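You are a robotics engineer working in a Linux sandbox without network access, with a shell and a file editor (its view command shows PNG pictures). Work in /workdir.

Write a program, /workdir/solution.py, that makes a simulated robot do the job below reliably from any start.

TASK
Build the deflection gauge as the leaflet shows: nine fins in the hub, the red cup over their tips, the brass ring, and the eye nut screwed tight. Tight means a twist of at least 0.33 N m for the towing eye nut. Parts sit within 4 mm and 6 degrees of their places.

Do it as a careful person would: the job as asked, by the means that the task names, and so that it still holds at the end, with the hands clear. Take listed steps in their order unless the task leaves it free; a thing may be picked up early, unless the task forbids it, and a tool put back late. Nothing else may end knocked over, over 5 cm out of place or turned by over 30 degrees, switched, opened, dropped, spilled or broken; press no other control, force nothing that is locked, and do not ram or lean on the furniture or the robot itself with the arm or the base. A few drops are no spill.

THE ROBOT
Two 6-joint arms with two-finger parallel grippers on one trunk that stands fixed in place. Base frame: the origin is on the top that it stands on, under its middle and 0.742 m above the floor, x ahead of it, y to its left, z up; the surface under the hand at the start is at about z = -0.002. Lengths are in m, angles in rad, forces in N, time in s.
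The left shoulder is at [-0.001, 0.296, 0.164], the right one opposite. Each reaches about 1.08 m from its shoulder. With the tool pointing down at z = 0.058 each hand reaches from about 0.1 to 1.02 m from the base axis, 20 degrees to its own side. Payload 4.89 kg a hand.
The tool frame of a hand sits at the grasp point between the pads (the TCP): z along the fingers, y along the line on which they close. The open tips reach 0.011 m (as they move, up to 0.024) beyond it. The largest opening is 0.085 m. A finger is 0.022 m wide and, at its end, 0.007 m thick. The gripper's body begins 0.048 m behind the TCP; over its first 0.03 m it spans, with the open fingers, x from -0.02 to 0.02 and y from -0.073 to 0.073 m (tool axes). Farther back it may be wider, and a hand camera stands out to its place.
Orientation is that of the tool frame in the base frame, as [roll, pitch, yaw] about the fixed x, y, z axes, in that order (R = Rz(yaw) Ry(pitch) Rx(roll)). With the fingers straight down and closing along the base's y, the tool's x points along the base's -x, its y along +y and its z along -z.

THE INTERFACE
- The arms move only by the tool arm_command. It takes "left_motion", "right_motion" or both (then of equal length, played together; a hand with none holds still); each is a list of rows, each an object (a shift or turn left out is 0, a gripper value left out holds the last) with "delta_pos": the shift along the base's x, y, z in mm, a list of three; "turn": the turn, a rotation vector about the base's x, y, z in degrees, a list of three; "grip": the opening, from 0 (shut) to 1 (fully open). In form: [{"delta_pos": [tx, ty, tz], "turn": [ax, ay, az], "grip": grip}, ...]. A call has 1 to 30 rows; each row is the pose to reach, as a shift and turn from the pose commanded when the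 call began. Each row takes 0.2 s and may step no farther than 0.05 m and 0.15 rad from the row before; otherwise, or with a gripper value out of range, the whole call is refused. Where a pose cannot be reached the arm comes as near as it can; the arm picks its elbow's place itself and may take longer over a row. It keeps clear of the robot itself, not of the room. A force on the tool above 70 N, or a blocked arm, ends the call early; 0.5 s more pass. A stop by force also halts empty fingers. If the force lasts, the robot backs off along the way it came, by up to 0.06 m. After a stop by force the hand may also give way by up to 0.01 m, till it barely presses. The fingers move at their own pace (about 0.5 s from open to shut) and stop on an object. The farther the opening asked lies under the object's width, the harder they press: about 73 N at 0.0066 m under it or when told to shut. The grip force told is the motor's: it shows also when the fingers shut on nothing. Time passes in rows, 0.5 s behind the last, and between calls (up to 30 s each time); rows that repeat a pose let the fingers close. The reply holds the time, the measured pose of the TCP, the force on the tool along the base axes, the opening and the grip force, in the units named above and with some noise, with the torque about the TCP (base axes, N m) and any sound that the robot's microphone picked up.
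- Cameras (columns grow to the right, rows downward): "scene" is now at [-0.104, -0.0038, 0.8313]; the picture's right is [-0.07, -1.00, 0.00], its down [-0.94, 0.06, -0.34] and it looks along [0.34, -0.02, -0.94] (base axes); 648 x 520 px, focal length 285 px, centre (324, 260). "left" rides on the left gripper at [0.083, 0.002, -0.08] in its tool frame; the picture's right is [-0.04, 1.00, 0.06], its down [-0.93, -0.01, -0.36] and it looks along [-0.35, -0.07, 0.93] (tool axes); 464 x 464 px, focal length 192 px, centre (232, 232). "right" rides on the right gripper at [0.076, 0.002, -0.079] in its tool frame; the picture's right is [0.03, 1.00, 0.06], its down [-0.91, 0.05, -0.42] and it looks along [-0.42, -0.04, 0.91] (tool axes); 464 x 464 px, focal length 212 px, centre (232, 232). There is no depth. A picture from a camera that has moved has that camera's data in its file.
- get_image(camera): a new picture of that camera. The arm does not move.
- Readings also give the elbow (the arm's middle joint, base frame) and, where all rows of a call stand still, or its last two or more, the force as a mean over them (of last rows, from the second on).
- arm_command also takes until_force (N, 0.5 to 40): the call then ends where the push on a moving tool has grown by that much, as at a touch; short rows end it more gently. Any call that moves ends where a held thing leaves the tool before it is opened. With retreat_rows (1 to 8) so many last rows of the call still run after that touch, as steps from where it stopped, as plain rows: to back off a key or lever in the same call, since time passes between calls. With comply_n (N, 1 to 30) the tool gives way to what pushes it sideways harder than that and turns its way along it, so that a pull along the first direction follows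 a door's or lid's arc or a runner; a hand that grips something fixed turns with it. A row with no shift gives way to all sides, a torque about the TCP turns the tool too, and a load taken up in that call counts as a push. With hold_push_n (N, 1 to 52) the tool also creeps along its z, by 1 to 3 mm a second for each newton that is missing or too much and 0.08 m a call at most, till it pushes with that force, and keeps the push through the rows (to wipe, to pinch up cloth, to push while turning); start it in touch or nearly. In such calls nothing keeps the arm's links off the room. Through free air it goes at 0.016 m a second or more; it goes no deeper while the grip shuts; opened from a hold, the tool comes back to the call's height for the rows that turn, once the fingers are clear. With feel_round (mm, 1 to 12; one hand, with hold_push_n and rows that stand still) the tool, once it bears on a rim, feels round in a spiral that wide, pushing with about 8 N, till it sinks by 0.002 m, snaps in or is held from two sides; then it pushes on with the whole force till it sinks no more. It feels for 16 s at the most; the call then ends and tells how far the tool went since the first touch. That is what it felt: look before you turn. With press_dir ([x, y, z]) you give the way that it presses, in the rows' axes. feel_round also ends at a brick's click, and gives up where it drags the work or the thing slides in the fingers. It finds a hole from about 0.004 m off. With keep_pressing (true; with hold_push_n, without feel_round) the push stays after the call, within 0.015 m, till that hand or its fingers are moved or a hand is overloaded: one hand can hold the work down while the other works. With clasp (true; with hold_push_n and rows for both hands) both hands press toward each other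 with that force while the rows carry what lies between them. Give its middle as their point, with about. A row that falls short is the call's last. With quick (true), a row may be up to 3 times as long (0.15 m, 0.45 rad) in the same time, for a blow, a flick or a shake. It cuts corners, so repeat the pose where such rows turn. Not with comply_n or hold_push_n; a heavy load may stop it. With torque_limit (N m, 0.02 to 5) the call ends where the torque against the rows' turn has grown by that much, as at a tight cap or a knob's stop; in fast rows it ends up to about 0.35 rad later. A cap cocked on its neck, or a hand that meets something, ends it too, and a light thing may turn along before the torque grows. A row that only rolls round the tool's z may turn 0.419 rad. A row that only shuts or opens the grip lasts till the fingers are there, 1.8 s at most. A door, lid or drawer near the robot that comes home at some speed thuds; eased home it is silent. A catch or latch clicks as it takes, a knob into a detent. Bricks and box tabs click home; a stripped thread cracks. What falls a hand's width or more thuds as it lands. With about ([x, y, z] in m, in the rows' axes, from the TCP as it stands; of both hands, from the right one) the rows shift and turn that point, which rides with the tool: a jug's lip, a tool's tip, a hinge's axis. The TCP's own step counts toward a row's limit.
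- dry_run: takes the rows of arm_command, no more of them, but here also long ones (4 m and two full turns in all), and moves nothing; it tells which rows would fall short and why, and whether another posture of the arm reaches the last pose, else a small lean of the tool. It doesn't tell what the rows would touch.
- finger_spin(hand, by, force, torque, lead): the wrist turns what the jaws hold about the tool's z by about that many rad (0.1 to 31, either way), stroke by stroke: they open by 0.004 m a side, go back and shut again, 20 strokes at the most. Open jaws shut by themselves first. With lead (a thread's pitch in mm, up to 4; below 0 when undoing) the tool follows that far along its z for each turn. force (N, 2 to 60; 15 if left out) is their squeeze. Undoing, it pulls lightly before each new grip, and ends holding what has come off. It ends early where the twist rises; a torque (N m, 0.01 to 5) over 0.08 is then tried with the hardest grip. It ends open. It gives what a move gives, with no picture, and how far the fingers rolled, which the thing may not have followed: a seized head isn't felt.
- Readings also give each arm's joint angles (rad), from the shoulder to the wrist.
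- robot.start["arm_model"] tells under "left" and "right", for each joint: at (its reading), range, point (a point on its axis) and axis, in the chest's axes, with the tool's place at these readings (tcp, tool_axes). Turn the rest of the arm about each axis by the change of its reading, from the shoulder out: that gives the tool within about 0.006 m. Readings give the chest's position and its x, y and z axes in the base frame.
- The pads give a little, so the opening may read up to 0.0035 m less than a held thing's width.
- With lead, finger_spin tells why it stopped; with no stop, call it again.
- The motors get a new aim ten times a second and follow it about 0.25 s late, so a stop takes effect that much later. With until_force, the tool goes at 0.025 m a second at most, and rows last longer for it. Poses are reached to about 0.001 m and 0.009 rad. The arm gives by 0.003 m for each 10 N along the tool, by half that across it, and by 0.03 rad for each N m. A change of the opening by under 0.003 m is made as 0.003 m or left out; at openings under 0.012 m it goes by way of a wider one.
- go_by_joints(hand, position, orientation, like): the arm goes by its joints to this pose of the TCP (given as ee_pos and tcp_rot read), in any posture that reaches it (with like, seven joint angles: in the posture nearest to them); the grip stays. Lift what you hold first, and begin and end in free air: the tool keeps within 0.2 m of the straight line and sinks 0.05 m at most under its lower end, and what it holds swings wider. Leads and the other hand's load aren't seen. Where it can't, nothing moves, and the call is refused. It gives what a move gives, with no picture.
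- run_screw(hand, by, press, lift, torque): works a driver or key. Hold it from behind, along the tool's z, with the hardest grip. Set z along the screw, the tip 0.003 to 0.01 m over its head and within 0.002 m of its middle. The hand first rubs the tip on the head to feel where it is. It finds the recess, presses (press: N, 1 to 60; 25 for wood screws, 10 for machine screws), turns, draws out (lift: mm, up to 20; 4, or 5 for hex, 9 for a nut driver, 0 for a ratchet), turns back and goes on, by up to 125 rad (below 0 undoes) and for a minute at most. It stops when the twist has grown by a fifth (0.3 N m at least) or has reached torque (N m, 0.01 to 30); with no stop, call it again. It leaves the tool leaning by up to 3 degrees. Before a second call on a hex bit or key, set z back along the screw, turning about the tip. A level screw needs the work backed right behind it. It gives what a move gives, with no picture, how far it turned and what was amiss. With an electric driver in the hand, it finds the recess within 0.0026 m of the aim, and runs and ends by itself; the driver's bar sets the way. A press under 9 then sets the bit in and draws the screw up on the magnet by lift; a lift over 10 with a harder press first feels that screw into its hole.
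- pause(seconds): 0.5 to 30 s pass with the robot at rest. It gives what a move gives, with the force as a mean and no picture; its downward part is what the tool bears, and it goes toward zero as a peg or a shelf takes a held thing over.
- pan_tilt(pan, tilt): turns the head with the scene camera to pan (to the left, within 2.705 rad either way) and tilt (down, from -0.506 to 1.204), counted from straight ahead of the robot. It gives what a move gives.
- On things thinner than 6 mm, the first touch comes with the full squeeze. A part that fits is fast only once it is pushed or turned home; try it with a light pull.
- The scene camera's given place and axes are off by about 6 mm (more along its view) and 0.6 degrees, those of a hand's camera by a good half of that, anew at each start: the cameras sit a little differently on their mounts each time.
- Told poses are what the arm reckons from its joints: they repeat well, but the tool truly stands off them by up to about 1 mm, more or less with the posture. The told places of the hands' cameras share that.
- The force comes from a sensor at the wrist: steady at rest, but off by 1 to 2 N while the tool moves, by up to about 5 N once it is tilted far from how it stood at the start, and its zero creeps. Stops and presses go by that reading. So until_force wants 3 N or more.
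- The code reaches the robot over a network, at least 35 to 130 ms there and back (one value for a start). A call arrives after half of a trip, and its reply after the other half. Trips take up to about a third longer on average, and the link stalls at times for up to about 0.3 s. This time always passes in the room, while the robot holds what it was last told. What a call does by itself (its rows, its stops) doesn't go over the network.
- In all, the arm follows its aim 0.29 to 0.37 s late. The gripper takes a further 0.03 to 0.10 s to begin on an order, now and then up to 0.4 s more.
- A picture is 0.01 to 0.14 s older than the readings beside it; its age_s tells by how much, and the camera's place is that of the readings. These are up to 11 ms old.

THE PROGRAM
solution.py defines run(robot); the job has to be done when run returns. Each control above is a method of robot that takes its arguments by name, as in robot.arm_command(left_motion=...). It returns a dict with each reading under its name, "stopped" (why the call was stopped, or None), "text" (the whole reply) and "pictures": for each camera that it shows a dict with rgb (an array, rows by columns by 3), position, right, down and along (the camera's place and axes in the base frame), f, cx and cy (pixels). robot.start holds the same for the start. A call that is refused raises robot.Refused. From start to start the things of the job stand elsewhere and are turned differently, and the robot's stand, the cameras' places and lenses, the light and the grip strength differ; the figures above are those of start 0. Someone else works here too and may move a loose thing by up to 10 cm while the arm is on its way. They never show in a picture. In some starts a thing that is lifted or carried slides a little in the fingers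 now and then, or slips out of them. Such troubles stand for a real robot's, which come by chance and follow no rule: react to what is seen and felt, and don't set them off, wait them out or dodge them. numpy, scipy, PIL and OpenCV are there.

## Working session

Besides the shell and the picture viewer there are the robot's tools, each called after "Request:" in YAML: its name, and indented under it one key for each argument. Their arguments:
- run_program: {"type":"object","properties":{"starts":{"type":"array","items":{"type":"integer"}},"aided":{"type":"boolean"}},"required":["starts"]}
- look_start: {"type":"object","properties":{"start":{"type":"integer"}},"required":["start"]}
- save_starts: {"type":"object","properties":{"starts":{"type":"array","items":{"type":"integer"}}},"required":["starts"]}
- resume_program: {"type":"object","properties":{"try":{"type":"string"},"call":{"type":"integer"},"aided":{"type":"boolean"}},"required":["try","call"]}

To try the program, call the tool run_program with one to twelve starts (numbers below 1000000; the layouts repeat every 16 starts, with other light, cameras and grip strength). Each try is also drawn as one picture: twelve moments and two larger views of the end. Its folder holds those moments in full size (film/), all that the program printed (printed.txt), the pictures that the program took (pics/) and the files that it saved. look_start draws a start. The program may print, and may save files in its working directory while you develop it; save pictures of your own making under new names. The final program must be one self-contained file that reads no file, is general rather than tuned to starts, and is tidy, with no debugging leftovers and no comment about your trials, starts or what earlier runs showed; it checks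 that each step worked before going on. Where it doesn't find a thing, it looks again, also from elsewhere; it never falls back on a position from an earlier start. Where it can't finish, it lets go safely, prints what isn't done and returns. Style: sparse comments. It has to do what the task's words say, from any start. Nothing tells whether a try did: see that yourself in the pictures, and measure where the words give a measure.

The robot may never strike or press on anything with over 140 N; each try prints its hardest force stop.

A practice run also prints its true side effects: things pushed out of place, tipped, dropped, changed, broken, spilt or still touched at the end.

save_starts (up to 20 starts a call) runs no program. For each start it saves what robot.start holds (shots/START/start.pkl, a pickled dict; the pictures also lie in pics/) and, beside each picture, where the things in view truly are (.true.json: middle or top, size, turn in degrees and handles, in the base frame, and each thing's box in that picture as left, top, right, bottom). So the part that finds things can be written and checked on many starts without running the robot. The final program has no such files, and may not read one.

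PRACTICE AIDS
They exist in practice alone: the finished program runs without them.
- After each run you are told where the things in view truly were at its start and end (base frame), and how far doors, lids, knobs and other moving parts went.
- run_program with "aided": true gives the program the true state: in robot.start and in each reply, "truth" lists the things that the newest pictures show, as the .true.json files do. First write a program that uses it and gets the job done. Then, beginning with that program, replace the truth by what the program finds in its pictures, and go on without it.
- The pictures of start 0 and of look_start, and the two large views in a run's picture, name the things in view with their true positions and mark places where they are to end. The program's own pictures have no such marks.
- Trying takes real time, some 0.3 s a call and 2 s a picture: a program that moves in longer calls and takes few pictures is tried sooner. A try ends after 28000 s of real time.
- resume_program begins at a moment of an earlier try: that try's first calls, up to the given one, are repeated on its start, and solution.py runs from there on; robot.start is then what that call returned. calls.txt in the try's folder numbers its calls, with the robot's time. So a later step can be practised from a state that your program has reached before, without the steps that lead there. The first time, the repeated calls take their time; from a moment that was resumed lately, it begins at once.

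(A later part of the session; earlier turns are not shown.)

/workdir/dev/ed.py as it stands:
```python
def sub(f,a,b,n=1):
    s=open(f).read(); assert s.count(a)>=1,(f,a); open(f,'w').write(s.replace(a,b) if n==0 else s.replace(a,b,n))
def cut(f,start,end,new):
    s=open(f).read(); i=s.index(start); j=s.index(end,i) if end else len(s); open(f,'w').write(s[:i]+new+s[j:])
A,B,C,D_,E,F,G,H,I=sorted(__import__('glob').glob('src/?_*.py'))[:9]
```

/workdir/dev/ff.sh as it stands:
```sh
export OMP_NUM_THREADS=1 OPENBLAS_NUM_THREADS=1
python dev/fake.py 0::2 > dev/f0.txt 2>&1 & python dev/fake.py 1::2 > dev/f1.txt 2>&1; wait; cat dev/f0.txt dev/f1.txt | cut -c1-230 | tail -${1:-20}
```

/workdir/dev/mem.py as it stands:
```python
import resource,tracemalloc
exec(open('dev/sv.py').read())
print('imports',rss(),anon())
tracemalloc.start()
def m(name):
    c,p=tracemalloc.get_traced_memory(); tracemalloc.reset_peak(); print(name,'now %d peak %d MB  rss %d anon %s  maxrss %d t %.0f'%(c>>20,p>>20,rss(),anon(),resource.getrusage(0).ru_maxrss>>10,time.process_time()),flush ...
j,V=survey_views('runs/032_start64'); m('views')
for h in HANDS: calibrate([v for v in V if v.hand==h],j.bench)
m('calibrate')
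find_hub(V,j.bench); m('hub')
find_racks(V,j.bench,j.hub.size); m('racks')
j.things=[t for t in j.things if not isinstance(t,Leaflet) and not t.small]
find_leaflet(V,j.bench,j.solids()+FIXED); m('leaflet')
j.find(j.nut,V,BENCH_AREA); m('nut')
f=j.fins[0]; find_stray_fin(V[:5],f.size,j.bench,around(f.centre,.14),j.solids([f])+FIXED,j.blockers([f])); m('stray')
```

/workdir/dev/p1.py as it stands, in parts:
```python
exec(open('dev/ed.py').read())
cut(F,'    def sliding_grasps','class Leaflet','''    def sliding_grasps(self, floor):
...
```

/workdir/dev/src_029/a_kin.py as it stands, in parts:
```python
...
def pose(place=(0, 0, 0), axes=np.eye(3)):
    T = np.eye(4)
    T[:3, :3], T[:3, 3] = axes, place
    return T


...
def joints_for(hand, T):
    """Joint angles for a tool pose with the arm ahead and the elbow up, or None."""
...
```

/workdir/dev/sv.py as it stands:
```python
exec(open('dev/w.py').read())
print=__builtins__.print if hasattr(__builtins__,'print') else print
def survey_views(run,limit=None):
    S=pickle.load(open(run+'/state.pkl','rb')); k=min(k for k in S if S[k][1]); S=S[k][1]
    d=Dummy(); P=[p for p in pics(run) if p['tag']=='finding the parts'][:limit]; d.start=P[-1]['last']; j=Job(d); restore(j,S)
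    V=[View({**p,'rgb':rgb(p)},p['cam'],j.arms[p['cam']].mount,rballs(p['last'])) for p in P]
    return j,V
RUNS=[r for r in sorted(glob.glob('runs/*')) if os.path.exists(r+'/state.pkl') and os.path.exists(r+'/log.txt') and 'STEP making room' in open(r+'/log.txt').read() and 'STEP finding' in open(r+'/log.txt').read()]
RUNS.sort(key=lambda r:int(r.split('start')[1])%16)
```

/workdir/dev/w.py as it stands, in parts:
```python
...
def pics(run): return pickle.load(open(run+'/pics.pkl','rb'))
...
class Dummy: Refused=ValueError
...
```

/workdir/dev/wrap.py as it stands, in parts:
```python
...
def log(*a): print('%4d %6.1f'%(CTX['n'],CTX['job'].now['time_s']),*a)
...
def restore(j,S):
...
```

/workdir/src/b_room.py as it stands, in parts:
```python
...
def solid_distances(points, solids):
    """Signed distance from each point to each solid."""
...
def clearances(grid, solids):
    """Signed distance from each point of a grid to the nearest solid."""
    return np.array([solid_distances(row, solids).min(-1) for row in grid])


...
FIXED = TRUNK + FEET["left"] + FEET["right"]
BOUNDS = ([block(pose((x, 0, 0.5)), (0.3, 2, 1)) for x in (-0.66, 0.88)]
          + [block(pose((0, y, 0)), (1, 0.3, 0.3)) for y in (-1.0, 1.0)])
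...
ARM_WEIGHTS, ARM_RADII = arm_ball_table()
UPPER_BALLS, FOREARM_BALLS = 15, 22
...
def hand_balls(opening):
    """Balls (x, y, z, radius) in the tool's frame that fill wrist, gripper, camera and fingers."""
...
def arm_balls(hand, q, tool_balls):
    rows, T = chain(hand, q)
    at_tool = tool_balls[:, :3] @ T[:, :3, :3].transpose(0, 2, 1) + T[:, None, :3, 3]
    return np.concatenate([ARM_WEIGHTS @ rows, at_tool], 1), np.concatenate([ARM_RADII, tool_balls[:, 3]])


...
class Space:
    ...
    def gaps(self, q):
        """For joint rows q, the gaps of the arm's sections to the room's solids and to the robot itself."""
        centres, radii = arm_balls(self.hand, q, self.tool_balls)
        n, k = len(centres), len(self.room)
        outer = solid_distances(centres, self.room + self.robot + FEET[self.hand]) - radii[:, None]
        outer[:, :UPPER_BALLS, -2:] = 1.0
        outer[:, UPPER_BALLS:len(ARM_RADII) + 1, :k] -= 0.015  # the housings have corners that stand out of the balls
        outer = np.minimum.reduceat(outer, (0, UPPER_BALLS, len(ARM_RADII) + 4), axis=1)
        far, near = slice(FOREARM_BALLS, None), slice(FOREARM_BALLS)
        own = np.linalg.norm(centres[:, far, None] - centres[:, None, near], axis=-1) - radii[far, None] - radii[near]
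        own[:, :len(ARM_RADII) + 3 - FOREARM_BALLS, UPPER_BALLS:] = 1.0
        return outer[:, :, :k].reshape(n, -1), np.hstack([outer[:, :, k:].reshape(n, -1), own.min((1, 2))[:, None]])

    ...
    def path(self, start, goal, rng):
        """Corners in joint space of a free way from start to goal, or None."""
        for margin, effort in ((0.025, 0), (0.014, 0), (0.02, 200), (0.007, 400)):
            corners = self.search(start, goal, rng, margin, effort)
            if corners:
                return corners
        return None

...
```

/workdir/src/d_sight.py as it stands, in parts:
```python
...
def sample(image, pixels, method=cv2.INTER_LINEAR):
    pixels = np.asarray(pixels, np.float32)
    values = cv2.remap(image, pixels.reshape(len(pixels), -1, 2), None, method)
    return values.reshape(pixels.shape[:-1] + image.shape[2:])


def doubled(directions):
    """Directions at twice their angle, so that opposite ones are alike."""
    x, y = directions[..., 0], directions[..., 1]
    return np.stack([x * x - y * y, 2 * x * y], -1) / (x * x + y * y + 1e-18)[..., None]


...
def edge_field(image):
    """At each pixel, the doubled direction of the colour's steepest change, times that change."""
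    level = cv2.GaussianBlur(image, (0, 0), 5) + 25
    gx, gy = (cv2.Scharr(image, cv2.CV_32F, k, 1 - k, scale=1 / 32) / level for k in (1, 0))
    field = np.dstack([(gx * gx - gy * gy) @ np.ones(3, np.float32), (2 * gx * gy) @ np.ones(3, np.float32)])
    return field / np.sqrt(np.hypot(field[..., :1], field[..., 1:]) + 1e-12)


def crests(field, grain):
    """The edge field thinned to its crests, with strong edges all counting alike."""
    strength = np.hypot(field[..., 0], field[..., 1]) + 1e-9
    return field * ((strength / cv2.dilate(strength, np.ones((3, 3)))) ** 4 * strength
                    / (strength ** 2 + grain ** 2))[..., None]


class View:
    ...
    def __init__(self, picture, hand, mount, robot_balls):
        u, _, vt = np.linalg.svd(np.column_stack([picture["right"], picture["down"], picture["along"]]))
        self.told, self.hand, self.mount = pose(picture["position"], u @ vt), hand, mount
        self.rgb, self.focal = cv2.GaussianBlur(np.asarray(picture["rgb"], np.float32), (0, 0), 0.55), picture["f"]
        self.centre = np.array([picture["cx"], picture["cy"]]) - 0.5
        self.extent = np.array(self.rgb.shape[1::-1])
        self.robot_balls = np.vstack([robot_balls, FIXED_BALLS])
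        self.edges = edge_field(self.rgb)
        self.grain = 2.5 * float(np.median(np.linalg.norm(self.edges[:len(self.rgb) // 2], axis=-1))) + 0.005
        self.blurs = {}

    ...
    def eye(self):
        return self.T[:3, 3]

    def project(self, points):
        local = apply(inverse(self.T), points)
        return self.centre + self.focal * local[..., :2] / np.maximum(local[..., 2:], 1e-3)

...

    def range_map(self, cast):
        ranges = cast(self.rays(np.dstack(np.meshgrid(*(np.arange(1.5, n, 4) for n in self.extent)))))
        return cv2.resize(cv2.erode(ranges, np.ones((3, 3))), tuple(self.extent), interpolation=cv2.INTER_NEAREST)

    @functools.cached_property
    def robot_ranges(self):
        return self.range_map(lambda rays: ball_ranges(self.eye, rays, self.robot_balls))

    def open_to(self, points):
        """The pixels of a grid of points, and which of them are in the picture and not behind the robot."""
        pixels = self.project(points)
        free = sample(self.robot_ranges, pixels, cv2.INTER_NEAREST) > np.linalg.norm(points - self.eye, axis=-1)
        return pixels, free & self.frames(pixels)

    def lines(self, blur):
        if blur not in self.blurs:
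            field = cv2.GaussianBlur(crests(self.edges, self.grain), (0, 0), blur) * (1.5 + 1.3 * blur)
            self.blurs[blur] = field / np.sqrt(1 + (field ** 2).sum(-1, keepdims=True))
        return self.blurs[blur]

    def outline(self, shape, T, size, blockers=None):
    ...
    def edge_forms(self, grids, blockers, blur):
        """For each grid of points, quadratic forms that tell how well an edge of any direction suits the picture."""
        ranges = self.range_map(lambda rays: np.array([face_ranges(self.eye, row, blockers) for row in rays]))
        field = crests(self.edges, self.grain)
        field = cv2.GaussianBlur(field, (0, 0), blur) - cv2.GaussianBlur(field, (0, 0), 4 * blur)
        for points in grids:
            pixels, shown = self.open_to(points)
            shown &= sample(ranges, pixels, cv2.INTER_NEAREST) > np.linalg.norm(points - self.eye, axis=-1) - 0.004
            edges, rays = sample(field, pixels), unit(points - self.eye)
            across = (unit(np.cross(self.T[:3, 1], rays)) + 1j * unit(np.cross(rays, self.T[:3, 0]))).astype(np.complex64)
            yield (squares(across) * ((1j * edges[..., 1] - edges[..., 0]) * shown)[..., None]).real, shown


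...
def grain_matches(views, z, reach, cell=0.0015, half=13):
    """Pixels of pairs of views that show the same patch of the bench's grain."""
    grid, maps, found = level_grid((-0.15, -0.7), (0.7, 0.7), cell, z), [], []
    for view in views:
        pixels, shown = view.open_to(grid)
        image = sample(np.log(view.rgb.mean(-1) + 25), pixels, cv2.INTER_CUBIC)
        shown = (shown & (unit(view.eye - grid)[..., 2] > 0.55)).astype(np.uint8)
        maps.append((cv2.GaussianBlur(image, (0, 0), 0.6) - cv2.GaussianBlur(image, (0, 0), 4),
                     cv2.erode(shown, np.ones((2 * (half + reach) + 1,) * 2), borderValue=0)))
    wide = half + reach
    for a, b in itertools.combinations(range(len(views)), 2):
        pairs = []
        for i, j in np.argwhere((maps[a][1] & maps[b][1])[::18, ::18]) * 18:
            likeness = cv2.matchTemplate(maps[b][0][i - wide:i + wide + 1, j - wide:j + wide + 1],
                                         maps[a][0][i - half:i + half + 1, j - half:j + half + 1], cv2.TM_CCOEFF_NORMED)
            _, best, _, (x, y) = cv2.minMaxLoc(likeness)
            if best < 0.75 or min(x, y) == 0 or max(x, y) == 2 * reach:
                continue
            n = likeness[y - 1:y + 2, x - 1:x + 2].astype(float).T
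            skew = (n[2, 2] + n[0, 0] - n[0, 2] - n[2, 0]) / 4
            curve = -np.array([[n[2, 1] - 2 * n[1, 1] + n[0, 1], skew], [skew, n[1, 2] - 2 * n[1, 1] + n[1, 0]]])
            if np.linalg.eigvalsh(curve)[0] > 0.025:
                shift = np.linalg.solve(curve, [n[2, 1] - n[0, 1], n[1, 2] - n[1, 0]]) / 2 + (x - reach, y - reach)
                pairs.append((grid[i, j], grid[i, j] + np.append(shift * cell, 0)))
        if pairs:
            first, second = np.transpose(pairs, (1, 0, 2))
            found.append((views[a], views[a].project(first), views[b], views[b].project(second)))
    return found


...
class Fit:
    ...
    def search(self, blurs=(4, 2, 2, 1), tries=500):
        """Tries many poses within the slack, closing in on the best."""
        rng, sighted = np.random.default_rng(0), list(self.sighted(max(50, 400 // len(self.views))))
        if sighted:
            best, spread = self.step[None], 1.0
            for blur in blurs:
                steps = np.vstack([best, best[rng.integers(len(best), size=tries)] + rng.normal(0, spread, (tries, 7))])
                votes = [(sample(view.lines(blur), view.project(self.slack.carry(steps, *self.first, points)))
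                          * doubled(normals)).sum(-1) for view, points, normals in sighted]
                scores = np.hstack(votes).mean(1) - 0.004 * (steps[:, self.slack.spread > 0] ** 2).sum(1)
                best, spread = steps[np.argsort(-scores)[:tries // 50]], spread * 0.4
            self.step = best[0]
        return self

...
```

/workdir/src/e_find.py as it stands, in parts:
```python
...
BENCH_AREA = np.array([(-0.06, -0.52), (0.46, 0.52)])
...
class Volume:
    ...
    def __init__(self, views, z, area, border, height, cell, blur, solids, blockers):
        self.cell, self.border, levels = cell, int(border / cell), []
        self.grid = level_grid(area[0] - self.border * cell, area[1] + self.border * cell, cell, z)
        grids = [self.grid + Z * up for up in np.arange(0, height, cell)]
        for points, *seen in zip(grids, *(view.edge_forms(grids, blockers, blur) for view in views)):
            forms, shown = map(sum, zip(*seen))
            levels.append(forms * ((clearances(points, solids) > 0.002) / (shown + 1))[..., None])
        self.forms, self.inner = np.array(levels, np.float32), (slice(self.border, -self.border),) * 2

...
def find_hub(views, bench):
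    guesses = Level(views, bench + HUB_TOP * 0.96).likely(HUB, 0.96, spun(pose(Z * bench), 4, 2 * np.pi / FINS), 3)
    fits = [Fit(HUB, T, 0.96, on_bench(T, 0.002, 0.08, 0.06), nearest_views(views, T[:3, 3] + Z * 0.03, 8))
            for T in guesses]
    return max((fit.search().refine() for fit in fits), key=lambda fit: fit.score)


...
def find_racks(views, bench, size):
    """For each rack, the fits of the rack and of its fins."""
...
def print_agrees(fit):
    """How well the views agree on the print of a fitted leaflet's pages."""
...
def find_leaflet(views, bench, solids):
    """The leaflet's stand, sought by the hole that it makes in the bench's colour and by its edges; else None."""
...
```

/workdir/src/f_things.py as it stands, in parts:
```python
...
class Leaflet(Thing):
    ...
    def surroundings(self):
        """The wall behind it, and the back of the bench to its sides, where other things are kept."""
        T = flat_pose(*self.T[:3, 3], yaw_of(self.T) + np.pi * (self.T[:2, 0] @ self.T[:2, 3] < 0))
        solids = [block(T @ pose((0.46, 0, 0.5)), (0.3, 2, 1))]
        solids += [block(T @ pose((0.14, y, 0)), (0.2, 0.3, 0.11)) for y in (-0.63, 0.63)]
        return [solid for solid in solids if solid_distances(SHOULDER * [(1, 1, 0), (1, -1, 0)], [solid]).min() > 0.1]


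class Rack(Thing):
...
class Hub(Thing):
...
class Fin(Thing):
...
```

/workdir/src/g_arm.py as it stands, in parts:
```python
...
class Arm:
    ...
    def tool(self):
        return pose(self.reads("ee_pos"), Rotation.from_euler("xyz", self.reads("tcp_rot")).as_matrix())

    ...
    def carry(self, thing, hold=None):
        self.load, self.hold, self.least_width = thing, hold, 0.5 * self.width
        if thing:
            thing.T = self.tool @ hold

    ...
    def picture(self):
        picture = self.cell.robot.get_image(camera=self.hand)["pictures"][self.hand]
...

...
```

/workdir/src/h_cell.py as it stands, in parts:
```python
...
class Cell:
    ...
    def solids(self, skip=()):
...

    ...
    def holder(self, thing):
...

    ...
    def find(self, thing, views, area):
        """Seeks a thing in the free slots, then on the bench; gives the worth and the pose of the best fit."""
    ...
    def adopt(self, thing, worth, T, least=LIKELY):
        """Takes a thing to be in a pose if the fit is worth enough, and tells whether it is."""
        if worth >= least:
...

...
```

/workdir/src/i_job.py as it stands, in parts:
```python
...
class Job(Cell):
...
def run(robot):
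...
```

```bash
cd /workdir && sed -n '/STEP drop red/,$p' runs/032_start57/log.txt | grep -v " look \| roll \|trim\|slid pic" | cut -c1-190 | head -70
```

```text
 261  585.1 STEP drop red cup [0.011  0.2073 0.0608]
Trouble: INJECT 261
Trouble: the red cup slipped out of the fingers.
 278  618.3   find red cup worth 0.89 pic 53 [-0.0022  0.2073  0.0113] TRUE-own [ 0.2  0.7 -0.5] tilt 0/0
 284  639.2   find red cup worth 0.70 pic 55 [-0.0026  0.207   0.0113] TRUE-own [ 45.6 -32.   -0.5] tilt 0/0
 288  654.4   sight red cup False worth 0.07 pic 56 score 0.07 n 122 [ 1.7 -0.6  0. ] [ 0.  0. -0.] TRUE-own [ 45.6 -32.   -0.5] tilt 0/0
Trouble: the red cup is no longer where it was.
 300  677.6   find red cup worth 0.94 pic 59 [0.0426 0.1747 0.0112] TRUE-own [ 0.4  0.3 -0.4] tilt 0/0
 306  696.4   find red cup worth 0.85 pic 61 [0.0426 0.1751 0.0112] TRUE-own [ 0.4 -0.1 -0.4] tilt 0/0
 309  710.4   sight red cup True worth 0.90 pic 62 score 0.76 n 116 [ 0.4 -0.4  0.2] [ 0.  0. -0.] TRUE-own [-0.   0.3 -0.6] tilt 0/0
 312  718.0  take left red cup True cost 0.45 [0.043  0.1748 0.0114] w 32.4/32.7 F [ 0.3  0.4 -0.9] 32.6
 318  727.8   sight hub True worth 0.59 pic 63 score 0.44 n 30 [-0.7  0.2  0.1] [ 0.   0.  -0.1] TRUE-own [ 0.6 -0.1 -0.2] tilt 0/0
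 320  739.2   lower 0.2 stop True F [1.4 0.2 1.2] M [-4.8  9.7  5.9]
 323  744.0   sight red cup True worth 0.71 pic 64 score 0.56 n 104 [0.8 0.1 0.1] [-0.  0. -0.] TRUE-own [-0.4  0.3 -0.3] tilt 0/0
 323  744.0 STEP the brass ring cpu 151
 330  758.9   sight brass ring True worth 0.71 pic 65 score 0.58 n 89 [-0.5 -0.7 -0.2] [0. 0. 0.] TRUE-own [0.6 0.6 0.8] tilt 0/0
 333  766.2  take left brass ring True cost 0.45 [-0.0224 -0.1524  0.0022] w 34.5/34.4 F [-0.5 -0.3 -0.8] 32.8
 334  768.7 STEP drop brass ring [-0.0225 -0.1521  0.0519]
Trouble: INJECT 334
Trouble: the brass ring slipped out of the fingers.
 349  798.2   find brass ring worth 0.84 pic 68 [-0.0089 -0.1336  0.0026] TRUE-own [-0.1 -0.4  0.4] tilt 0/0
 356  812.0   find brass ring worth 0.90 pic 70 [-0.0092 -0.1335  0.0023] TRUE-own [ 0.2 -0.5  0.7] tilt 0/0
 363  830.4   sight brass ring True worth 0.77 pic 71 score 0.72 n 105 [0.2 0.1 0. ] [0. 0. 0.] TRUE-own [ 0.  -0.5  0.7] tilt 0/0
 366  837.9  take right brass ring True cost 0.00 [-0.0089 -0.1334  0.0023] w 34.5/34.4 F [-0.2 -0.2  0.7] 32.4
 375  852.4   sight hub True worth 0.55 pic 72 score 0.46 n 42 [-0.  -0.1  0.1] [-0.  -0.   0.3] TRUE-own [ 0.6  0.1 -0.3] tilt 0/0
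 377  861.8   lower -0.6 stop True F [-1.1  0.2  0.8] M [-1.6 -9.7 -0. ]
 380  866.3   sight brass ring True worth 0.75 pic 73 score 0.66 n 92 [ 0.5 -0.1 -0.1] [-0.  0. -0.] TRUE-own [ 0.   0.2 -0.4] tilt 0/0
 380  866.3 STEP tightening the eye nut cpu 162
 389  891.2   sight eye nut True worth 0.69 pic 74 score 0.61 n 88 [-0.1 -0.1 -0.4] [ 1.6  0.  -0.4] TRUE-own [-1.   0.7  2. ] tilt 103/102
 391  893.6    NOTE left hand out of reach, approached as far as the arm can: row 4 (row 4: the arm would meet the robot's body; short by 0.007 m and 0.0 rad)
Trouble: the eye nut was missed by the fingers.
 404  920.7   find eye nut worth 0.56 pic 77 [ 0.1488 -0.3089  0.0067] TRUE-own [-1.   0.4  1.8] tilt 103/102
 410  944.9   find eye nut worth 0.62 pic 79 [ 0.1482 -0.3086  0.0061] TRUE-own [-0.3  0.9  2.1] tilt 103/102
 411  944.9    DRY left hand would fall short: row 21, 22, 23, 24, 25, 26 (row 21: the arm would meet the robot's body; short by 0.009 m and 0.0 rad; no clear posture reaches the last pose f
 411  944.9  take left eye nut False cost 0.45 [ 0.1482 -0.3086  0.0061] w 40.8/26.6 F [-0.7 -0.7 -1.8] 0.1
 412  944.9    DRY left hand would fall short: row 22, 23, 24, 25, 26, 27 (row 22: the arm would meet the robot's body; short by 0.02 m and 0.0 rad; no clear posture reaches the last pose fr
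 412  944.9  take left eye nut False cost 0.20 [ 0.1482 -0.3086  0.0061] w 40.8/26.6 F [-0.7 -0.7 -1.8] 0.1
 413  944.9    DRY left hand would fall short: row 22, 23, 24, 25, 26, 27 (row 22: the arm would meet the other arm; short by 0.027 m and 0.0 rad; no clear posture reaches the last pose from
 413  944.9  take left eye nut False cost 0.45 [ 0.1482 -0.3086  0.0061] w 40.8/26.6 F [-0.7 -0.7 -1.8] 0.1
 416  967.4    DRY left hand would fall short: row 18, 19, 20, 21, 22, 23, 24, 25 (row 18: the arm would meet the other arm; short by 0.05 m and 0.175 rad; no clear posture reaches the last 
 416  967.4  take left eye nut False cost 0.75 [ 0.1482 -0.3086  0.0061] w 40.8/26.6 F [-0.6 -0.9 -1.6] 0.1
 422  984.8   sight eye nut True worth 0.57 pic 80 score 0.48 n 86 [ 0.1 -0.  -0.2] [-0.6  0.   0.1] TRUE-own [-0.4  0.7  2.3] tilt 103/102
 425  992.5  take left eye nut True cost 0.00 [ 0.148  -0.3088  0.0063] w 41.7/41.5 F [-0.5  0.2 -0.1] 32.9
Trouble: the eye nut had to be slid into the open.
 440 1021.0   find eye nut worth 0.53 pic 83 [ 0.1498 -0.2495  0.0068] TRUE-own [-1.1 -1.3  1.7] tilt 103/102
 446 1042.8   find eye nut worth 0.67 pic 85 [ 0.1486 -0.2484  0.0064] TRUE-own [-0.5  0.1  2.2] tilt 103/102
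 450 1060.4   sight eye nut True worth 0.69 pic 86 score 0.57 n 107 [-0.1  0.1 -0.1] [ 0.2  0.  -0.1] TRUE-own [-0.5  0.1  2.3] tilt 103/102
 453 1067.7  take left eye nut True cost -0.20 [ 0.1483 -0.2481  0.0063] w 26.7/26.6 F [-1.7 -0.3  1.9] 32.7
 457 1080.2 STEP drop eye nut [0.2337 0.0899 0.1722]
Trouble: INJECT 457
 458 1080.2    NOTE heard: thud
Trouble: the eye nut slipped out of the fingers.
 470 1101.6   find eye nut worth 0.64 pic 89 [0.1341 0.0209 0.0067] TRUE-own [-1.1 -0.3  1.2] tilt 103/102
 477 1121.0   find eye nut worth 0.68 pic 91 [0.1339 0.0212 0.0066] TRUE-own [-1.  -0.   1.2] tilt 103/102
 481 1139.5   sight hub True worth 0.54 pic 92 score 0.49 n 36 [-0.2 -0.  -0.1] [-0.  -0.   0.1] TRUE-own [-0.2  0.2 -0.3] tilt 0/0
 484 1147.2  take right hub True cost 2.00 [ 0.1799 -0.0613  0.0281] w 10.8/10.2 F [ 0.8 -0.1  0. ] 32.7
Trouble: the hub had to make way for the eye nut.
 495 1183.9   sight eye nut True worth 0.71 pic 93 score 0.57 n 87 [0.1 0.6 0.3] [-0.3 -0.   0.1] TRUE-own [-1.2 -0.8  1. ] tilt 103/102
 498 1191.2  take right eye nut True cost 0.45 [0.1345 0.0207 0.0067] w 26.7/26.6 F [ 0.3 -0.8  1.2] 32.9
 503 1208.4   hold right by right [-0.3 -0.1  0.1] [-0.2  0.8  0. ] TRUE-own [-0.5  0.6  0.8] tilt 61/60
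 508 1220.2   sight eye nut True worth 0.61 pic 95 score 0.59 n 62 [-0.7 -0.3  0.3] [ 0.4 -0.4 -0.9] TRUE-own [0.4 1.1 0.5] tilt 61/60
 511 1227.6  take left eye nut True cost 0.00 [0.2748 0.1524 0.146 ] w 9.3/9.4 F [-0.4 -0.6  5. ] 33.5
 519 1242.6   sight hub True worth 0.61 pic 96 score 0.65 n 38 [ 0.2  0.2 -0.1] [-0.  -0.   0.1] TRUE-own [-0.5 -0.7 -0.1] tilt 0/0
 521 1247.9   lower 13.0 stop True F [-0.4 -1.3 -0.4] M [-3.1 14.5  2. ]
 532 1281.7   sight hub True worth 0.61 pic 97 score 0.68 n 59 [1.2 2.  0.2] [-0.  -0.   0.2] TRUE-own [ 0.6 -1.  -0.3] tilt 0/0
 535 1289.2  take right fin True cost 0.00 [ 0.2827 -0.1654  0.0842] w 4.8/4.6 F [ 2.3 -0.7  3.1] 30.3
 600 1541.0    NOTE stopped in row 8 (left hand): the torque grew by the amount asked; the commanded pose is now the measured one
 605 1551.2 STEP seating the eye nut on the ring cpu 233
 606 1551.2   hold left by left [-0.   0.1 -0.8] [-1.  0.  0.] TRUE-own [ 0.6 -0.3  0.7] tilt 0/1
 606 1551.2 DONE
```

```bash
cd /workdir && python - <<'EOF'
exec(open('dev/ed.py').read())
sub(B,'''        outer[:, UPPER_BALLS:len(ARM_RADII) + 1, :k] -= 0.015  # the housings have corners that stand out of the balls
''','''        outer[:, UPPER_BALLS:FOREARM_BALLS + 2, :k] -= 0.016  # the forearm is bulkier than it looks
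''')
EOF
bash dev/ff.sh | grep -i "fail\|^3 \|^4 "; cat > /tmp/t.py <<'EOF'
exec(open('dev/w.py').read())
print=__builtins__.print
import re
best={}
for r in sorted(glob.glob('runs/0[23]*')):
    if not os.path.exists(r+'/log.txt'): continue
    L=open(r+'/log.txt').read()
    if 'leant' in L: continue
    takes={int(m) for m in re.findall(r'^ *(\d+) +[\d.]+  take \w+ [a-z ]+ True',L,re.M)}
    for p in pics(r):
        if not p.get('state') or p['n']+3 not in takes: continue
        d=Dummy(); d.start=p['last']; j=Job(d)
        try: restore(j,p['state'])
        except Exception: break
        a=j.arms[p['cam']]; q=joints_for(a.hand,a.tool@pose(Z*.07))
        if q is None: continue
        c,rad=arm_balls(a.hand,q,hand_balls(a.width)); S=[(t.name,s) for t in j.things if not j.holder(t) for s in t.solids()]
        D_=solid_distances(c[0],[s for _,s in S])-rad[:,None]
        for b in range(15,32): best.setdefault(b,[]).append((round(float(D_[b].min())*1000),S[D_[b].argmin()][0],r[5:]))
for b in best: print(b,sorted(best[b])[:4])
EOF
python /tmp/t.py
```

```text
4 [0.13  0.126] [0.13  0.126] |R|R0.2|L0.2|L0.5|L0.2|R0.5|R0.2|R1.6|RL0.5|R|R|L-0.2RL||| sim 426 calls 192 cpu 14
3 [0.148 0.101] [0.148 0.101] |R|R0.2|R0.2|R0.2|L0.2|L0.5|L0.2|L0.2|R0.5|R|L|L-0.2RL0.4||| sim 417 calls 188 cpu 14
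15 [(141, 'hub', '032_start64'), (147, 'hub', '032_start64'), (149, 'hub', '020_start0'), (150, 'hub', '029_start32')]
16 [(127, 'hub', '032_start64'), (132, 'hub', '032_start64'), (134, 'hub', '020_start0'), (134, 'hub', '029_start32')]
17 [(126, 'hub', '032_start64'), (129, 'hub', '032_start64'), (130, 'hub', '029_start32'), (131, 'hub', '020_start0')]
18 [(106, 'hub', '031_start49'), (117, 'hub', '032_start64'), (117, 'hub', '032_start64'), (119, 'hub', '020_start0')]
19 [(93, 'hub', '031_start49'), (103, 'hub', '029_start41'), (104, 'hub', '026_start25'), (104, 'hub', '032_start57')]
20 [(77, 'hub', '029_start42'), (81, 'hub', '022_start31'), (81, 'hub', '031_start47'), (81, 'hub', '032_start63')]
21 [(51, 'hub', '022_start27'), (51, 'hub', '032_start59'), (52, 'hub', '031_start43'), (54, 'hub', '022_start31')]
22 [(23, 'leaflet', '020_start0'), (25, 'leaflet', '029_start32'), (25, 'leaflet', '032_start64'), (27, 'hub', '032_start59')]
23 [(16, 'hub', '029_start36'), (21, 'hub', '031_start43'), (21, 'hub', '032_start59'), (22, 'hub', '022_start27')]
24 [(10, 'hub', '032_start62'), (15, 'hub', '029_start36'), (30, 'hub', '031_start52'), (31, 'hub', '022_start29')]
25 [(13, 'hub', '032_start62'), (24, 'hub', '031_start52'), (28, 'hub', '022_start20'), (42, 'hub', '029_start39')]
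26 [(27, 'hub', '032_start62'), (36, 'hub', '031_start52'), (39, 'hub', '022_start20'), (47, 'brass ring', '032_start59')]
27 [(52, 'leaflet', '020_start3'), (52, 'leaflet', '029_start35'), (52, 'leaflet', '031_start51'), (55, 'hub', '032_start62')]
28 [(10, 'leaflet', '031_start51'), (11, 'leaflet', '020_start3'), (11, 'leaflet', '029_start35'), (17, 'leaflet', '031_start53')]
29 [(16, 'leaflet', '022_start30'), (16, 'leaflet', '031_start46'), (16, 'leaflet', '032_start62'), (24, 'leaflet', '031_start53')]
30 [(20, 'leaflet', '022_start30'), (20, 'leaflet', '032_start62'), (22, 'leaflet', '031_start46'), (27, 'rack', '022_start20')]
31 [(22, 'rack', '020_start4'), (22, 'rack', '022_start20'), (22, 'rack', '029_start36'), (22, 'rack', '031_start52')]
```

```bash
cd /workdir && grep -B3 -A22 "fin is no longer" runs/032_start61/log.txt | grep -v " look \| roll \|trim\|slid pic" | cut -c1-190; echo; grep -B3 -A40 "fin slipped" runs/032_start62/log.txt | grep -v " look \| roll \|trim\|slid pic" | cut -c1-190; grep -h "Trouble" runs/0[23][129]*/log.txt | sort | uniq -c | sort -rn | grep -v INJECT | head -30
```

```text
 243  523.2   sight fin True worth 0.67 pic 57 score 0.67 n 72 [ 0.1 -0.   0. ] [ 0.1  0.1 -0.2] TRUE-own [ 0.  -0.5 -0.5] tilt 0/0
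 243  523.2 STEP fin 8 cpu 164
 249  537.6   sight fin False worth 0.19 pic 58 score 0.19 n 90 [ 2.4 -0.1  0. ] [0.1 0.5 0.3] TRUE-own [8.1 2.4 0.1] tilt 7/1
Trouble: the fin is no longer where it was.
 266  566.2   find fin worth 0.55 pic 61 [ 0.2548 -0.2124  0.078 ] TRUE-own [-0.5 -0.3  1.6] tilt 7/6
 272  575.5   find fin worth 0.54 pic 63 [ 0.2548 -0.2123  0.0781] TRUE-own [-0.4 -0.2  1.5] tilt 7/6
 276  581.3   sight fin True worth 0.72 pic 64 score 0.72 n 72 [-0.1 -0.1  0.1] [-0.1 -0.3 -0. ] TRUE-own [ 0.2 -0.2  1.2] tilt 7/6
 279  588.5  take right fin True cost 0.50 [ 0.2552 -0.2119  0.0784] w 4.4/4.5 F [-1.  -1.   0.2] 57.4
 285  601.0   sight hub True worth 0.62 pic 65 score 0.63 n 77 [-0.4  0.3  0.3] [ 0.   0.  -0.2] TRUE-own [-0.2 -0.1 -0.9] tilt 0/0
 289  611.9   hold right by left [-1.9  0.   1.5] [0.  0.8 0. ] TRUE-own [ 0.6 -0.  -0.1] tilt 1/0
 295  620.8   sight hub True worth 0.64 pic 67 score 0.69 n 79 [0.3 0.1 0.3] [-0.  -0.   0.1] TRUE-own [-0.5 -0.2 -1.2] tilt 0/0
 297  629.8   lower -0.5 stop True F [ 0.2 -0.2  1.5] M [ 5.2  1.3 -0. ]
 300  634.4   sight fin True worth 0.61 pic 68 score 0.61 n 70 [ 0.3 -0.1 -0. ] [ 0.1  0.2 -0.3] TRUE-own [-0.3 -0.3 -0.9] tilt 0/0
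 300  634.4 STEP fin 9 cpu 168
 303  641.2   sight fin True worth 0.55 pic 69 score 0.55 n 74 [-0.1 -0.1  0. ] [-0.2 -0.1 -0.1] TRUE-own [-0.1  0.2 -0.1] tilt 6/5
 306  648.7  take right fin True cost 0.00 [ 0.2341 -0.1847  0.0795] w 4.4/4.5 F [ 0.7 -0.6  0.4] 57.3
 312  661.9   sight hub True worth 0.54 pic 70 score 0.54 n 44 [0.3 0.1 0.4] [-0.  -0.   0.5] TRUE-own [-0.8 -0.3 -1.6] tilt 0/0

 111  221.8   sight fin True worth 0.75 pic 25 score 0.75 n 95 [ 0.2 -0.1  0. ] [-0.1  0.   0.1] TRUE-own [ 0.   0.1 -0.1] tilt 0/0
 114  228.8  take left fin True cost 0.20 [ 0.252  -0.2006  0.086 ] w 5.2/5.0 F [-0.2 -0.1  0. ] 53.5
 117  231.3    NOTE heard: thud | stopped in row 15 (left hand): the held thing left the tool; the commanded pose is now the measured one
Trouble: the fin slipped out of the fingers.
 129  254.0   find fin worth 0.68 pic 28 [ 0.2537 -0.0511 -0.004 ] TRUE-own [ 0.  -0.  -0.8] tilt 90/90
 136  283.8   find fin worth 0.71 pic 30 [ 0.2534 -0.0512 -0.0043] TRUE-own [ 0.2 -0.2 -0.5] tilt 90/90
 141  299.2   sight fin True worth 0.72 pic 31 score 0.72 n 79 [-0.  -0.1 -0. ] [-0.  0. -0.] TRUE-own [-0.2  0.1 -0.5] tilt 0/0
 144  306.0  take left fin True cost 0.20 [ 0.2474 -0.2432  0.0864] w 5.2/5.0 F [0.3 0.2 0.1] 53.3
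 152  321.1   sight hub True worth 0.69 pic 32 score 0.75 n 132 [0.3 0.1 0.3] [-0.  -0.   0.2] TRUE-own [-0.6  0.5 -0.2] tilt 0/0
 153  321.1    DRY right hand would fall short: row 20 (row 20: the arm would meet the robot's body; short by 0.006 m and 0.0 rad; no clear posture reaches the last pose from here; it does w
 157  329.0   hold left by right [ 4.5  0.  -5.6] [ 0. -2.  0.] TRUE-own [ 0.1  0.4 -0.8] tilt 2/2
 162  335.1   sight hub True worth 0.66 pic 34 score 0.71 n 126 [-0.1  0.2 -0. ] [-0.  -0.   0.1] TRUE-own [-0.5  0.2 -0.2] tilt 0/0
 164  341.3   lower 23.0 stop True F [ 0.5 -0.2  0.1] M [ 7.9 14.6 -1. ]
 170  349.8   hold left by right [0.2 0.  0.1] [ 0. -0.  0.] TRUE-own [ 0.3  0.2 -0.5] tilt 0/0
 175  356.3   sight hub True worth 0.66 pic 36 score 0.71 n 121 [0.1 0.  0. ] [ 0.   0.  -0.1] TRUE-own [-0.7  0.2 -0.2] tilt 0/0
 177  362.2   lower 23.2 stop True F [-0.  -0.1 -0.1] M [ 8.6  5.2 -0. ]
 180  369.9   lower 0.3 stop True F [-0.2 -0.2  1.1] M [ 7.2 10.4  1. ]
 183  374.5   sight fin True worth 0.73 pic 37 score 0.73 n 95 [ 0.1 -0.1  0. ] [0.1 0.1 0.3] TRUE-own [ 0.3 -0.  -0.2] tilt 0/0
 183  374.5 STEP fin 4 cpu 132
 189  388.8   sight fin True worth 0.67 pic 38 score 0.67 n 96 [ 0.2 -1.7  0. ] [-0.3  0.   0.4] TRUE-own [ 0.1 -0.2 -0. ] tilt 0/0
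 192  395.7  take right fin True cost 0.50 [0.1629 0.2403 0.086 ] w 5.2/5.0 F [ 0.7 -0.5 -0.3] 52.9
 200  410.8   sight hub True worth 0.70 pic 39 score 0.79 n 119 [-1.   0.3 -0. ] [-0.  -0.   0.1] TRUE-own [ 0.4 -0.1 -0.2] tilt 0/0
 202  419.5   lower -0.3 stop True F [-0.5 -0.1  0.5] M [ -7.7 -11.6  -1. ]
 205  423.9   sight fin True worth 0.64 pic 40 score 0.64 n 99 [-0.  -0.1  0. ] [-0.1  0.1 -0.3] TRUE-own [-0.6 -0.4 -0.2] tilt 0/0
 205  423.9 STEP fin 5 cpu 134
 210  434.6   sight fin True worth 0.62 pic 41 score 0.62 n 103 [ 0.1 -0.2  0.1] [ 0.1 -0.  -0.3] TRUE-own [ 0.8 -0.5 -0.1] tilt 0/0
 213  441.4  take right fin True cost 0.20 [0.1694 0.284  0.086 ] w 5.2/5.0 F [ 1.4 -0.2 -0.6] 53.2
 221  455.6   sight hub True worth 0.66 pic 42 score 0.75 n 130 [ 0.2 -0.6  0.2] [-0. -0.  0.] TRUE-own [ 0.1  0.5 -0.3] tilt 0/0
     18 Trouble: the eye nut binds above its seat.
     15 Trouble: the fin cannot be passed to the other hand.
     12 Trouble: no hand can get at the eye nut.
      9 Trouble: the brass ring was missed by the fingers.
      9 Trouble: the brass ring slipped out of the fingers.
      8 Trouble: the red cup slipped out of the fingers.
      8 Trouble: the eye nut slipped out of the fingers.
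      8 Trouble: the brass ring is nowhere to be seen.
      6 Trouble: the left arm was held up on its way.
      5 Trouble: the fin slipped out of the fingers.
      5 Trouble: no hand can get at the fin.
      3 Trouble: the eye nut has shifted.
      2 Trouble: the right arm was held up on its way.
      2 Trouble: the red cup is no longer where it was.
      2 Trouble: the red cup does not go into its place.
      2 Trouble: the fin is no longer where it was.
      2 Trouble: the fin has shifted.
      2 Trouble: the eye nut had to be slid into the open.
      1 Trouble: the hub had to make way for the eye nut.
      1 Trouble: the fingers did not get hold of the red cup.
      1 Trouble: the fingers did not get hold of the brass ring.
      1 Trouble: the fin had to be slid into the open.
      1 Trouble: the eye nut was missed by the fingers.
      1 Trouble: the brass ring is no longer where it was.
```

```bash
cd /workdir && cp -r src dev/src_032 && grep -n "\.rgb\|\.lines(" src/*.py && python - <<'EOF'
exec(open('dev/ed.py').read())
sub(D_,'''    values = cv2.remap(image, pixels.reshape(len(pixels), -1, 2), None, method)
''','''    values = np.float32(cv2.remap(image, pixels.reshape(len(pixels), -1, 2), None, method))
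''')
sub(D_,'''        self.rgb, self.focal = cv2.GaussianBlur(np.asarray(picture["rgb"], np.float32), (0, 0), 0.55), picture["f"]
''','''        smooth = cv2.GaussianBlur(np.asarray(picture["rgb"], np.float32), (0, 0), 0.55)
        self.rgb, self.edges, self.focal = np.uint8(smooth.round()), edge_field(smooth), picture["f"]
''')
sub(D_,'''        self.edges = edge_field(self.rgb)
''','')
sub(D_,'''    def lines(self, blur):
''','''    def lines(self, points, blur):
        """The blurred edges at the pixels of some points."""
''')
sub(D_,'''            field = cv2.GaussianBlur(crests(self.edges, self.grain), (0, 0), blur) * (1.5 + 1.3 * blur)
''','''            field = cv2.GaussianBlur(crests(self.edges, self.grain), (0, 0), blur)[::blur, ::blur] * (1.5 + 1.3 * blur)
''')
sub(D_,'''        return self.blurs[blur]
''','''        return sample(self.blurs[blur], self.project(points) / blur)
''')
sub(D_,'''                votes = [(sample(view.lines(blur), view.project(self.slack.carry(steps, *self.first, points)))
                          * doubled(normals)).sum(-1) for view, points, normals in sighted]
''','''                votes = [(view.lines(self.slack.carry(steps, *self.first, points), blur) * doubled(normals)).sum(-1)
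                         for view, points, normals in sighted]
''')
sub(D_,'np.log(view.rgb.mean(-1) + 25)','np.log(view.rgb.mean(-1, np.float32) + 25)')
sub(D_,'''        return cv2.resize(cv2.erode(ranges, np.ones((3, 3))), tuple(self.extent), interpolation=cv2.INTER_NEAREST)
''','''        ranges = cv2.erode(ranges, np.ones((3, 3)))
        return lambda pixels: sample(ranges, (pixels - 1.5) / 4, cv2.INTER_NEAREST)
''')
sub(D_,'''    def range_map(self, cast):
''','''    def range_map(self, cast):
        """A coarse look-up of how far the rays through pixels run."""
''')
sub(D_,'sample(self.robot_ranges, pixels, cv2.INTER_NEAREST)','self.robot_ranges(pixels)')
sub(D_,'sample(ranges, pixels, cv2.INTER_NEAREST) >','ranges(pixels) >')
sub(E,"levels.append(forms * ((clearances(points, solids) > 0.002) / (shown + 1))[..., None])","levels.append(np.float32(forms * ((clearances(points, solids) > 0.002) / (shown + 1))[..., None]))")
sub(E,"np.array(levels, np.float32)","np.array(levels)")
EOF
export OMP_NUM_THREADS=1 OPENBLAS_NUM_THREADS=1; python dev/mem.py; cat dev/t7.py
```

```text
src/d_sight.py:79:        self.rgb, self.focal = cv2.GaussianBlur(np.asarray(picture["rgb"], np.float32), (0, 0), 0.55), picture["f"]
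src/d_sight.py:81:        self.extent = np.array(self.rgb.shape[1::-1])
src/d_sight.py:83:        self.edges = edge_field(self.rgb)
src/d_sight.py:84:        self.grain = 2.5 * float(np.median(np.linalg.norm(self.edges[:len(self.rgb) // 2], axis=-1))) + 0.005
src/d_sight.py:173:        image = sample(np.log(view.rgb.mean(-1) + 25), pixels, cv2.INTER_CUBIC)
src/d_sight.py:276:                votes = [(sample(view.lines(blur), view.project(self.slack.carry(steps, *self.first, points)))
src/e_find.py:20:                edges = edge_field(sample(view.rgb, pixels))
src/e_find.py:162:    return np.log(sample(view.rgb, pixels) + 8) @ np.array([(1, -0.5), (-1, -0.5), (0, 1)]), shown
src/e_find.py:198:                image = sample(view.rgb[..., 1], pixels)
imports 95 47804
views now 32 peak 50 MB  rss 166 anon 116376  maxrss 168 t 1
calibrate now 32 peak 133 MB  rss 190 anon 135248  maxrss 258 t 8
hub now 54 peak 67 MB  rss 179 anon 123240  maxrss 258 t 9
racks now 63 peak 155 MB  rss 188 anon 132108  maxrss 278 t 23
leaflet now 63 peak 162 MB  rss 186 anon 130104  maxrss 293 t 36
nut now 63 peak 108 MB  rss 235 anon 180712  maxrss 293 t 61
stray now 63 peak 115 MB  rss 247 anon 192024  maxrss 293 t 82
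exec(open('dev/sv.py').read())
ALL=[]; _r=Fit.refine
def rf(s,*a): ALL.append(s); return _r(s,*a)
Fit.refine=rf; ims=[]
for r in eval('RUNS[%s]'%sys.argv[1]):
    j,V=survey_views(r); n=len(V); V=V[:14]; t0=time.time(); ALL.clear()
    f=find_leaflet(V,j.bench,[s for t in j.things if isinstance(t,(Rack,Hub,Fin)) for s in t.solids()]+FIXED); good=[gap(g.T,f.T)[0]<.012 for g in ALL]
    print(int(r.split('start')[1])%16,r[5:],n,f.T[:2,3].round(3),round(np.degrees(yaw_of(f.T))%180),'size %.2f score %.2f n %d'%(f.size,f.score,f.count),''.join('.#'[int(g)] for g in good),'print %.2f far %.2f'%(print_agrees(f),max([0]+[print_agrees(g) for g in ALL if gap(g.T,f.T)[0]>.03])),'prod %.3f %.3f'%(f.score*print_agrees(f),max([0]+[g.score*print_agrees(g) for g in ALL if gap(g.T,f.T)[0]>.03])),flush=True)
```

```bash
cd /workdir && cat > dev/t10.py <<'EOF'
# survey regression against the saved states
exec(open('dev/sv.py').read())
for r in eval('RUNS[%s]'%sys.argv[1]):
    j,V=survey_views(r); old=list(j.things); t0=time.time()
    hub=find_hub(V,j.bench); racks=find_racks(V,j.bench,hub.size); size=hub.size
    j.hub,j.fins=Hub(hub.T,size),[Fin(f.T,size) for k in racks for f in k[1:]]
    j.things=[Rack(k[0].T,size,len(k)-1) for k in racks]+j.fins+[j.hub]
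    L=find_leaflet(V,j.bench,j.solids()+FIXED)
    if L: j.things.append(Leaflet(L.T,L.size)); j.bounds=BOUNDS+j.things[-1].surroundings()
    j.cup,j.ring,j.nut=(k(np.eye(4),size) for k in (Cup,Ring,Nut)); W=[]
    for t in (j.cup,j.ring,j.nut): w,T=j.find(t,V,BENCH_AREA); W.append(w); j.adopt(t,w,T)
    err={}
    for t in old: err[t.name]=max(err.get(t.name,0),round(1000*min([9]+[np.linalg.norm(t.centre-u.centre) for u in j.things if u.name==t.name])))
    print(int(r.split('start')[1])%16,r[5:],len(V),len(j.fins),' '.join('%s %d'%(k[-4:],v) for k,v in err.items()),'hub %.2f fin %.2f leaf %.3f'%(hub.score,min(f.score for k in racks for f in k),(L.score-.15)*print_agrees(L) if L else 0),np.round(W,2),flush=True)
EOF
export OMP_NUM_THREADS=1 OPENBLAS_NUM_THREADS=1; (python dev/t10.py 0::2 > /tmp/a.txt 2>&1 &  python dev/t10.py 1::2 > /tmp/b.txt 2>&1; wait); sort -n /tmp/a.txt /tmp/b.txt
```

```text
Still running in the background as job /tmp/bash_jobs.1000/4e4731cefc04 (pid 14079).
```

```bash
cat /tmp/bash_jobs.1000/4e4731cefc04/stdout | sed 's/_start/_/' | cut -c1-150
```

```text
0 029_32 14 9 rack 0 fin 0 hub 0 flet 0  cup 0 ring 0  nut 0 hub 0.66 fin 0.47 leaf 0.103 [0.73 0.7  0.48]
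0 032_64 14 9 rack 0 fin 0 hub 0 flet 0  cup 0 ring 0  nut 0 hub 0.71 fin 0.51 leaf 0.075 [0.82 0.76 0.45]
1 029_33 14 9 rack 0 fin 0 hub 0 flet 0  cup 0 ring 0  nut 0 hub 0.76 fin 0.59 leaf 0.056 [0.93 0.75 0.51]
1 031_49 14 9 rack 0 fin 0 hub 0 flet 0  cup 0 ring 0  nut 0 hub 0.72 fin 0.53 leaf 0.053 [0.89 0.63 0.53]
2 029_34 14 9 rack 1 fin 0 hub 0 flet 0  cup 0 ring 0  nut 0 hub 0.68 fin 0.51 leaf 0.075 [0.78 0.64 0.74]
2 031_50 14 9 rack 0 fin 0 hub 0 flet 0  cup 0 ring 0  nut 0 hub 0.66 fin 0.49 leaf 0.098 [0.82 0.82 0.5 ]
3 029_35 14 9 rack 0 fin 0 hub 0 flet 0  cup 0 ring 0  nut 0 hub 0.69 fin 0.53 leaf 0.076 [0.84 0.71 0.52]
3 031_51 14 9 rack 0 fin 0 hub 0 flet 0  cup 0 ring 0  nut 0 hub 0.55 fin 0.45 leaf 0.054 [0.82 0.71 0.62]
4 022_20 28 9 rack 0 fin 0 flet 0 hub 0  cup 0 ring 0  nut 0 hub 0.68 fin 0.48 leaf 0.091 [0.61 0.7  0.67]
4 029_36 14 9 rack 0 fin 0 hub 0 flet 0  cup 0 ring 0  nut 0 hub 0.70 fin 0.53 leaf 0.110 [0.72 0.69 0.65]
4 031_52 14 9 rack 0 fin 0 hub 0 flet 0  cup 0 ring 0  nut 0 hub 0.70 fin 0.52 leaf 0.098 [0.71 0.72 0.71]
5 029_37 14 9 rack 0 fin 0 hub 0 flet 0  cup 0 ring 0  nut 0 hub 0.64 fin 0.49 leaf 0.045 [0.89 0.76 0.53]
5 031_53 14 9 rack 0 fin 0 hub 0 flet 0  cup 0 ring 0  nut 0 hub 0.64 fin 0.53 leaf 0.044 [0.84 0.63 0.6 ]
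5 032_69 28 9 rack 0 fin 0 hub 0 flet 0  cup 0 ring 0  nut 0 hub 0.76 fin 0.47 leaf 0.050 [0.86 0.81 0.56]
6 022_22 14 9 rack 0 fin 0 flet 0 hub 0  cup 0 ring 0  nut 0 hub 0.71 fin 0.45 leaf 0.063 [0.83 0.68 0.67]
6 029_38 14 9 rack 0 fin 0 hub 0 flet 0  cup 0 ring 0  nut 0 hub 0.70 fin 0.47 leaf 0.049 [0.76 0.69 0.51]
6 031_54 14 9 rack 0 fin 0 hub 0 flet 0  cup 0 ring 0  nut 0 hub 0.64 fin 0.28 leaf 0.054 [0.69 0.64 0.63]
7 022_23 14 9 rack 0 fin 0 flet 0 hub 0  cup 0 ring 0  nut 0 hub 0.66 fin 0.51 leaf 0.075 [0.84 0.72 0.47]
7 029_39 14 9 rack 0 fin 1 hub 0 flet 1  cup 0 ring 0  nut 0 hub 0.70 fin 0.50 leaf 0.058 [0.81 0.77 0.58]
7 031_55 14 9 rack 0 fin 0 hub 0 flet 0  cup 0 ring 0  nut 0 hub 0.66 fin 0.45 leaf 0.061 [0.74 0.64 0.79]
8 022_24 14 9 rack 0 fin 0 flet 0 hub 0  cup 0 ring 0  nut 0 hub 0.70 fin 0.57 leaf 0.074 [0.82 0.76 0.6 ]
8 029_40 14 9 rack 0 fin 0 hub 0 flet 0  cup 0 ring 0  nut 0 hub 0.66 fin 0.53 leaf 0.058 [0.77 0.78 0.57]
8 031_56 14 9 rack 0 fin 0 hub 0 flet 0  cup 0 ring 0  nut 0 hub 0.69 fin 0.47 leaf 0.061 [0.91 0.72 0.52]
9 022_25 14 9 rack 0 fin 0 flet 0 hub 0  cup 0 ring 0 hub 0.65 fin 0.50 leaf 0.078 [0.79 0.56 0.55]
9 029_41 14 9 rack 0 fin 0 hub 0 flet 0  cup 0 ring 0  nut 0 hub 0.66 fin 0.43 leaf 0.064 [0.78 0.57 0.61]
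9 032_57 14 9 rack 0 fin 0 hub 0 flet 0  cup 0 ring 0  nut 0 hub 0.73 fin 0.55 leaf 0.062 [0.91 0.76 0.55]
10 022_26 14 9 rack 0 fin 0 flet 0 hub 0  cup 0 ring 0  nut 0 hub 0.75 fin 0.55 leaf 0.091 [0.93 0.62 0.53]
10 029_42 14 9 rack 0 fin 0 hub 0 flet 0  cup 0 ring 0  nut 0 hub 0.68 fin 0.44 leaf 0.096 [0.8  0.59 0.62]
10 032_58 14 9 rack 0 fin 0 hub 0 flet 0  cup 0 ring 0  nut 0 hub 0.73 fin 0.51 leaf 0.087 [0.96 0.64 0.65]
11 022_27 14 9 rack 0 fin 0 flet 0 hub 0  cup 0 ring 0  nut 2 hub 0.67 fin 0.50 leaf 0.080 [0.86 0.55 0.54]
11 031_43 14 9 rack 0 fin 0 hub 0 flet 0  cup 0 ring 0  nut 1 hub 0.68 fin 0.58 leaf 0.074 [0.92 0.69 0.57]
11 032_59 14 9 rack 0 fin 0 hub 0 flet 0  cup 0 ring 0  nut 0 hub 0.68 fin 0.54 leaf 0.082 [0.91 0.7  0.49]
13 022_29 28 9 rack 0 fin 0 flet 11 hub 0  cup 0 ring 0  nut 0 hub 0.66 fin 0.40 leaf 0.108 [0.63 0.63 0.54]
13 031_45 28 9 rack 0 fin 1 hub 0 flet 122  cup 0 ring 0  nut 0 hub 0.69 fin 0.44 leaf 0.125 [0.64 0.64 0.53]
13 032_61 28 9 rack 0 fin 1 hub 0 flet 6  cup 0 ring 0  nut 0 hub 0.69 fin 0.24 leaf 0.099 [0.7  0.75 0.48]
14 022_30 14 9 rack 0 fin 0 flet 0 hub 0  cup 0 ring 0  nut 0 hub 0.75 fin 0.55 leaf 0.068 [0.86 0.74 0.52]
14 031_46 14 9 rack 0 fin 0 hub 0 flet 0  cup 0 ring 0  nut 0 hub 0.75 fin 0.57 leaf 0.052 [0.87 0.69 0.62]
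14 032_62 14 9 rack 0 fin 0 hub 0 flet 0  cup 0 ring 0  nut 1 hub 0.74 fin 0.58 leaf 0.055 [0.88 0.76 0.44]
15 022_31 14 9 rack 0 fin 0 flet 0 hub 0  cup 0 ring 0  nut 0 hub 0.73 fin 0.56 leaf 0.074 [0.87 0.72 0.61]
15 031_47 14 9 rack 0 fin 0 hub 0 flet 0  cup 0 ring 0  nut 0 hub 0.67 fin 0.51 leaf 0.055 [0.69 0.62 0.69]
15 032_63 14 9 rack 0 fin 0 hub 0 flet 0  cup 0 ring 0  nut 0 hub 0.71 fin 0.53 leaf 0.047 [0.76 0.66 0.6 ]
```

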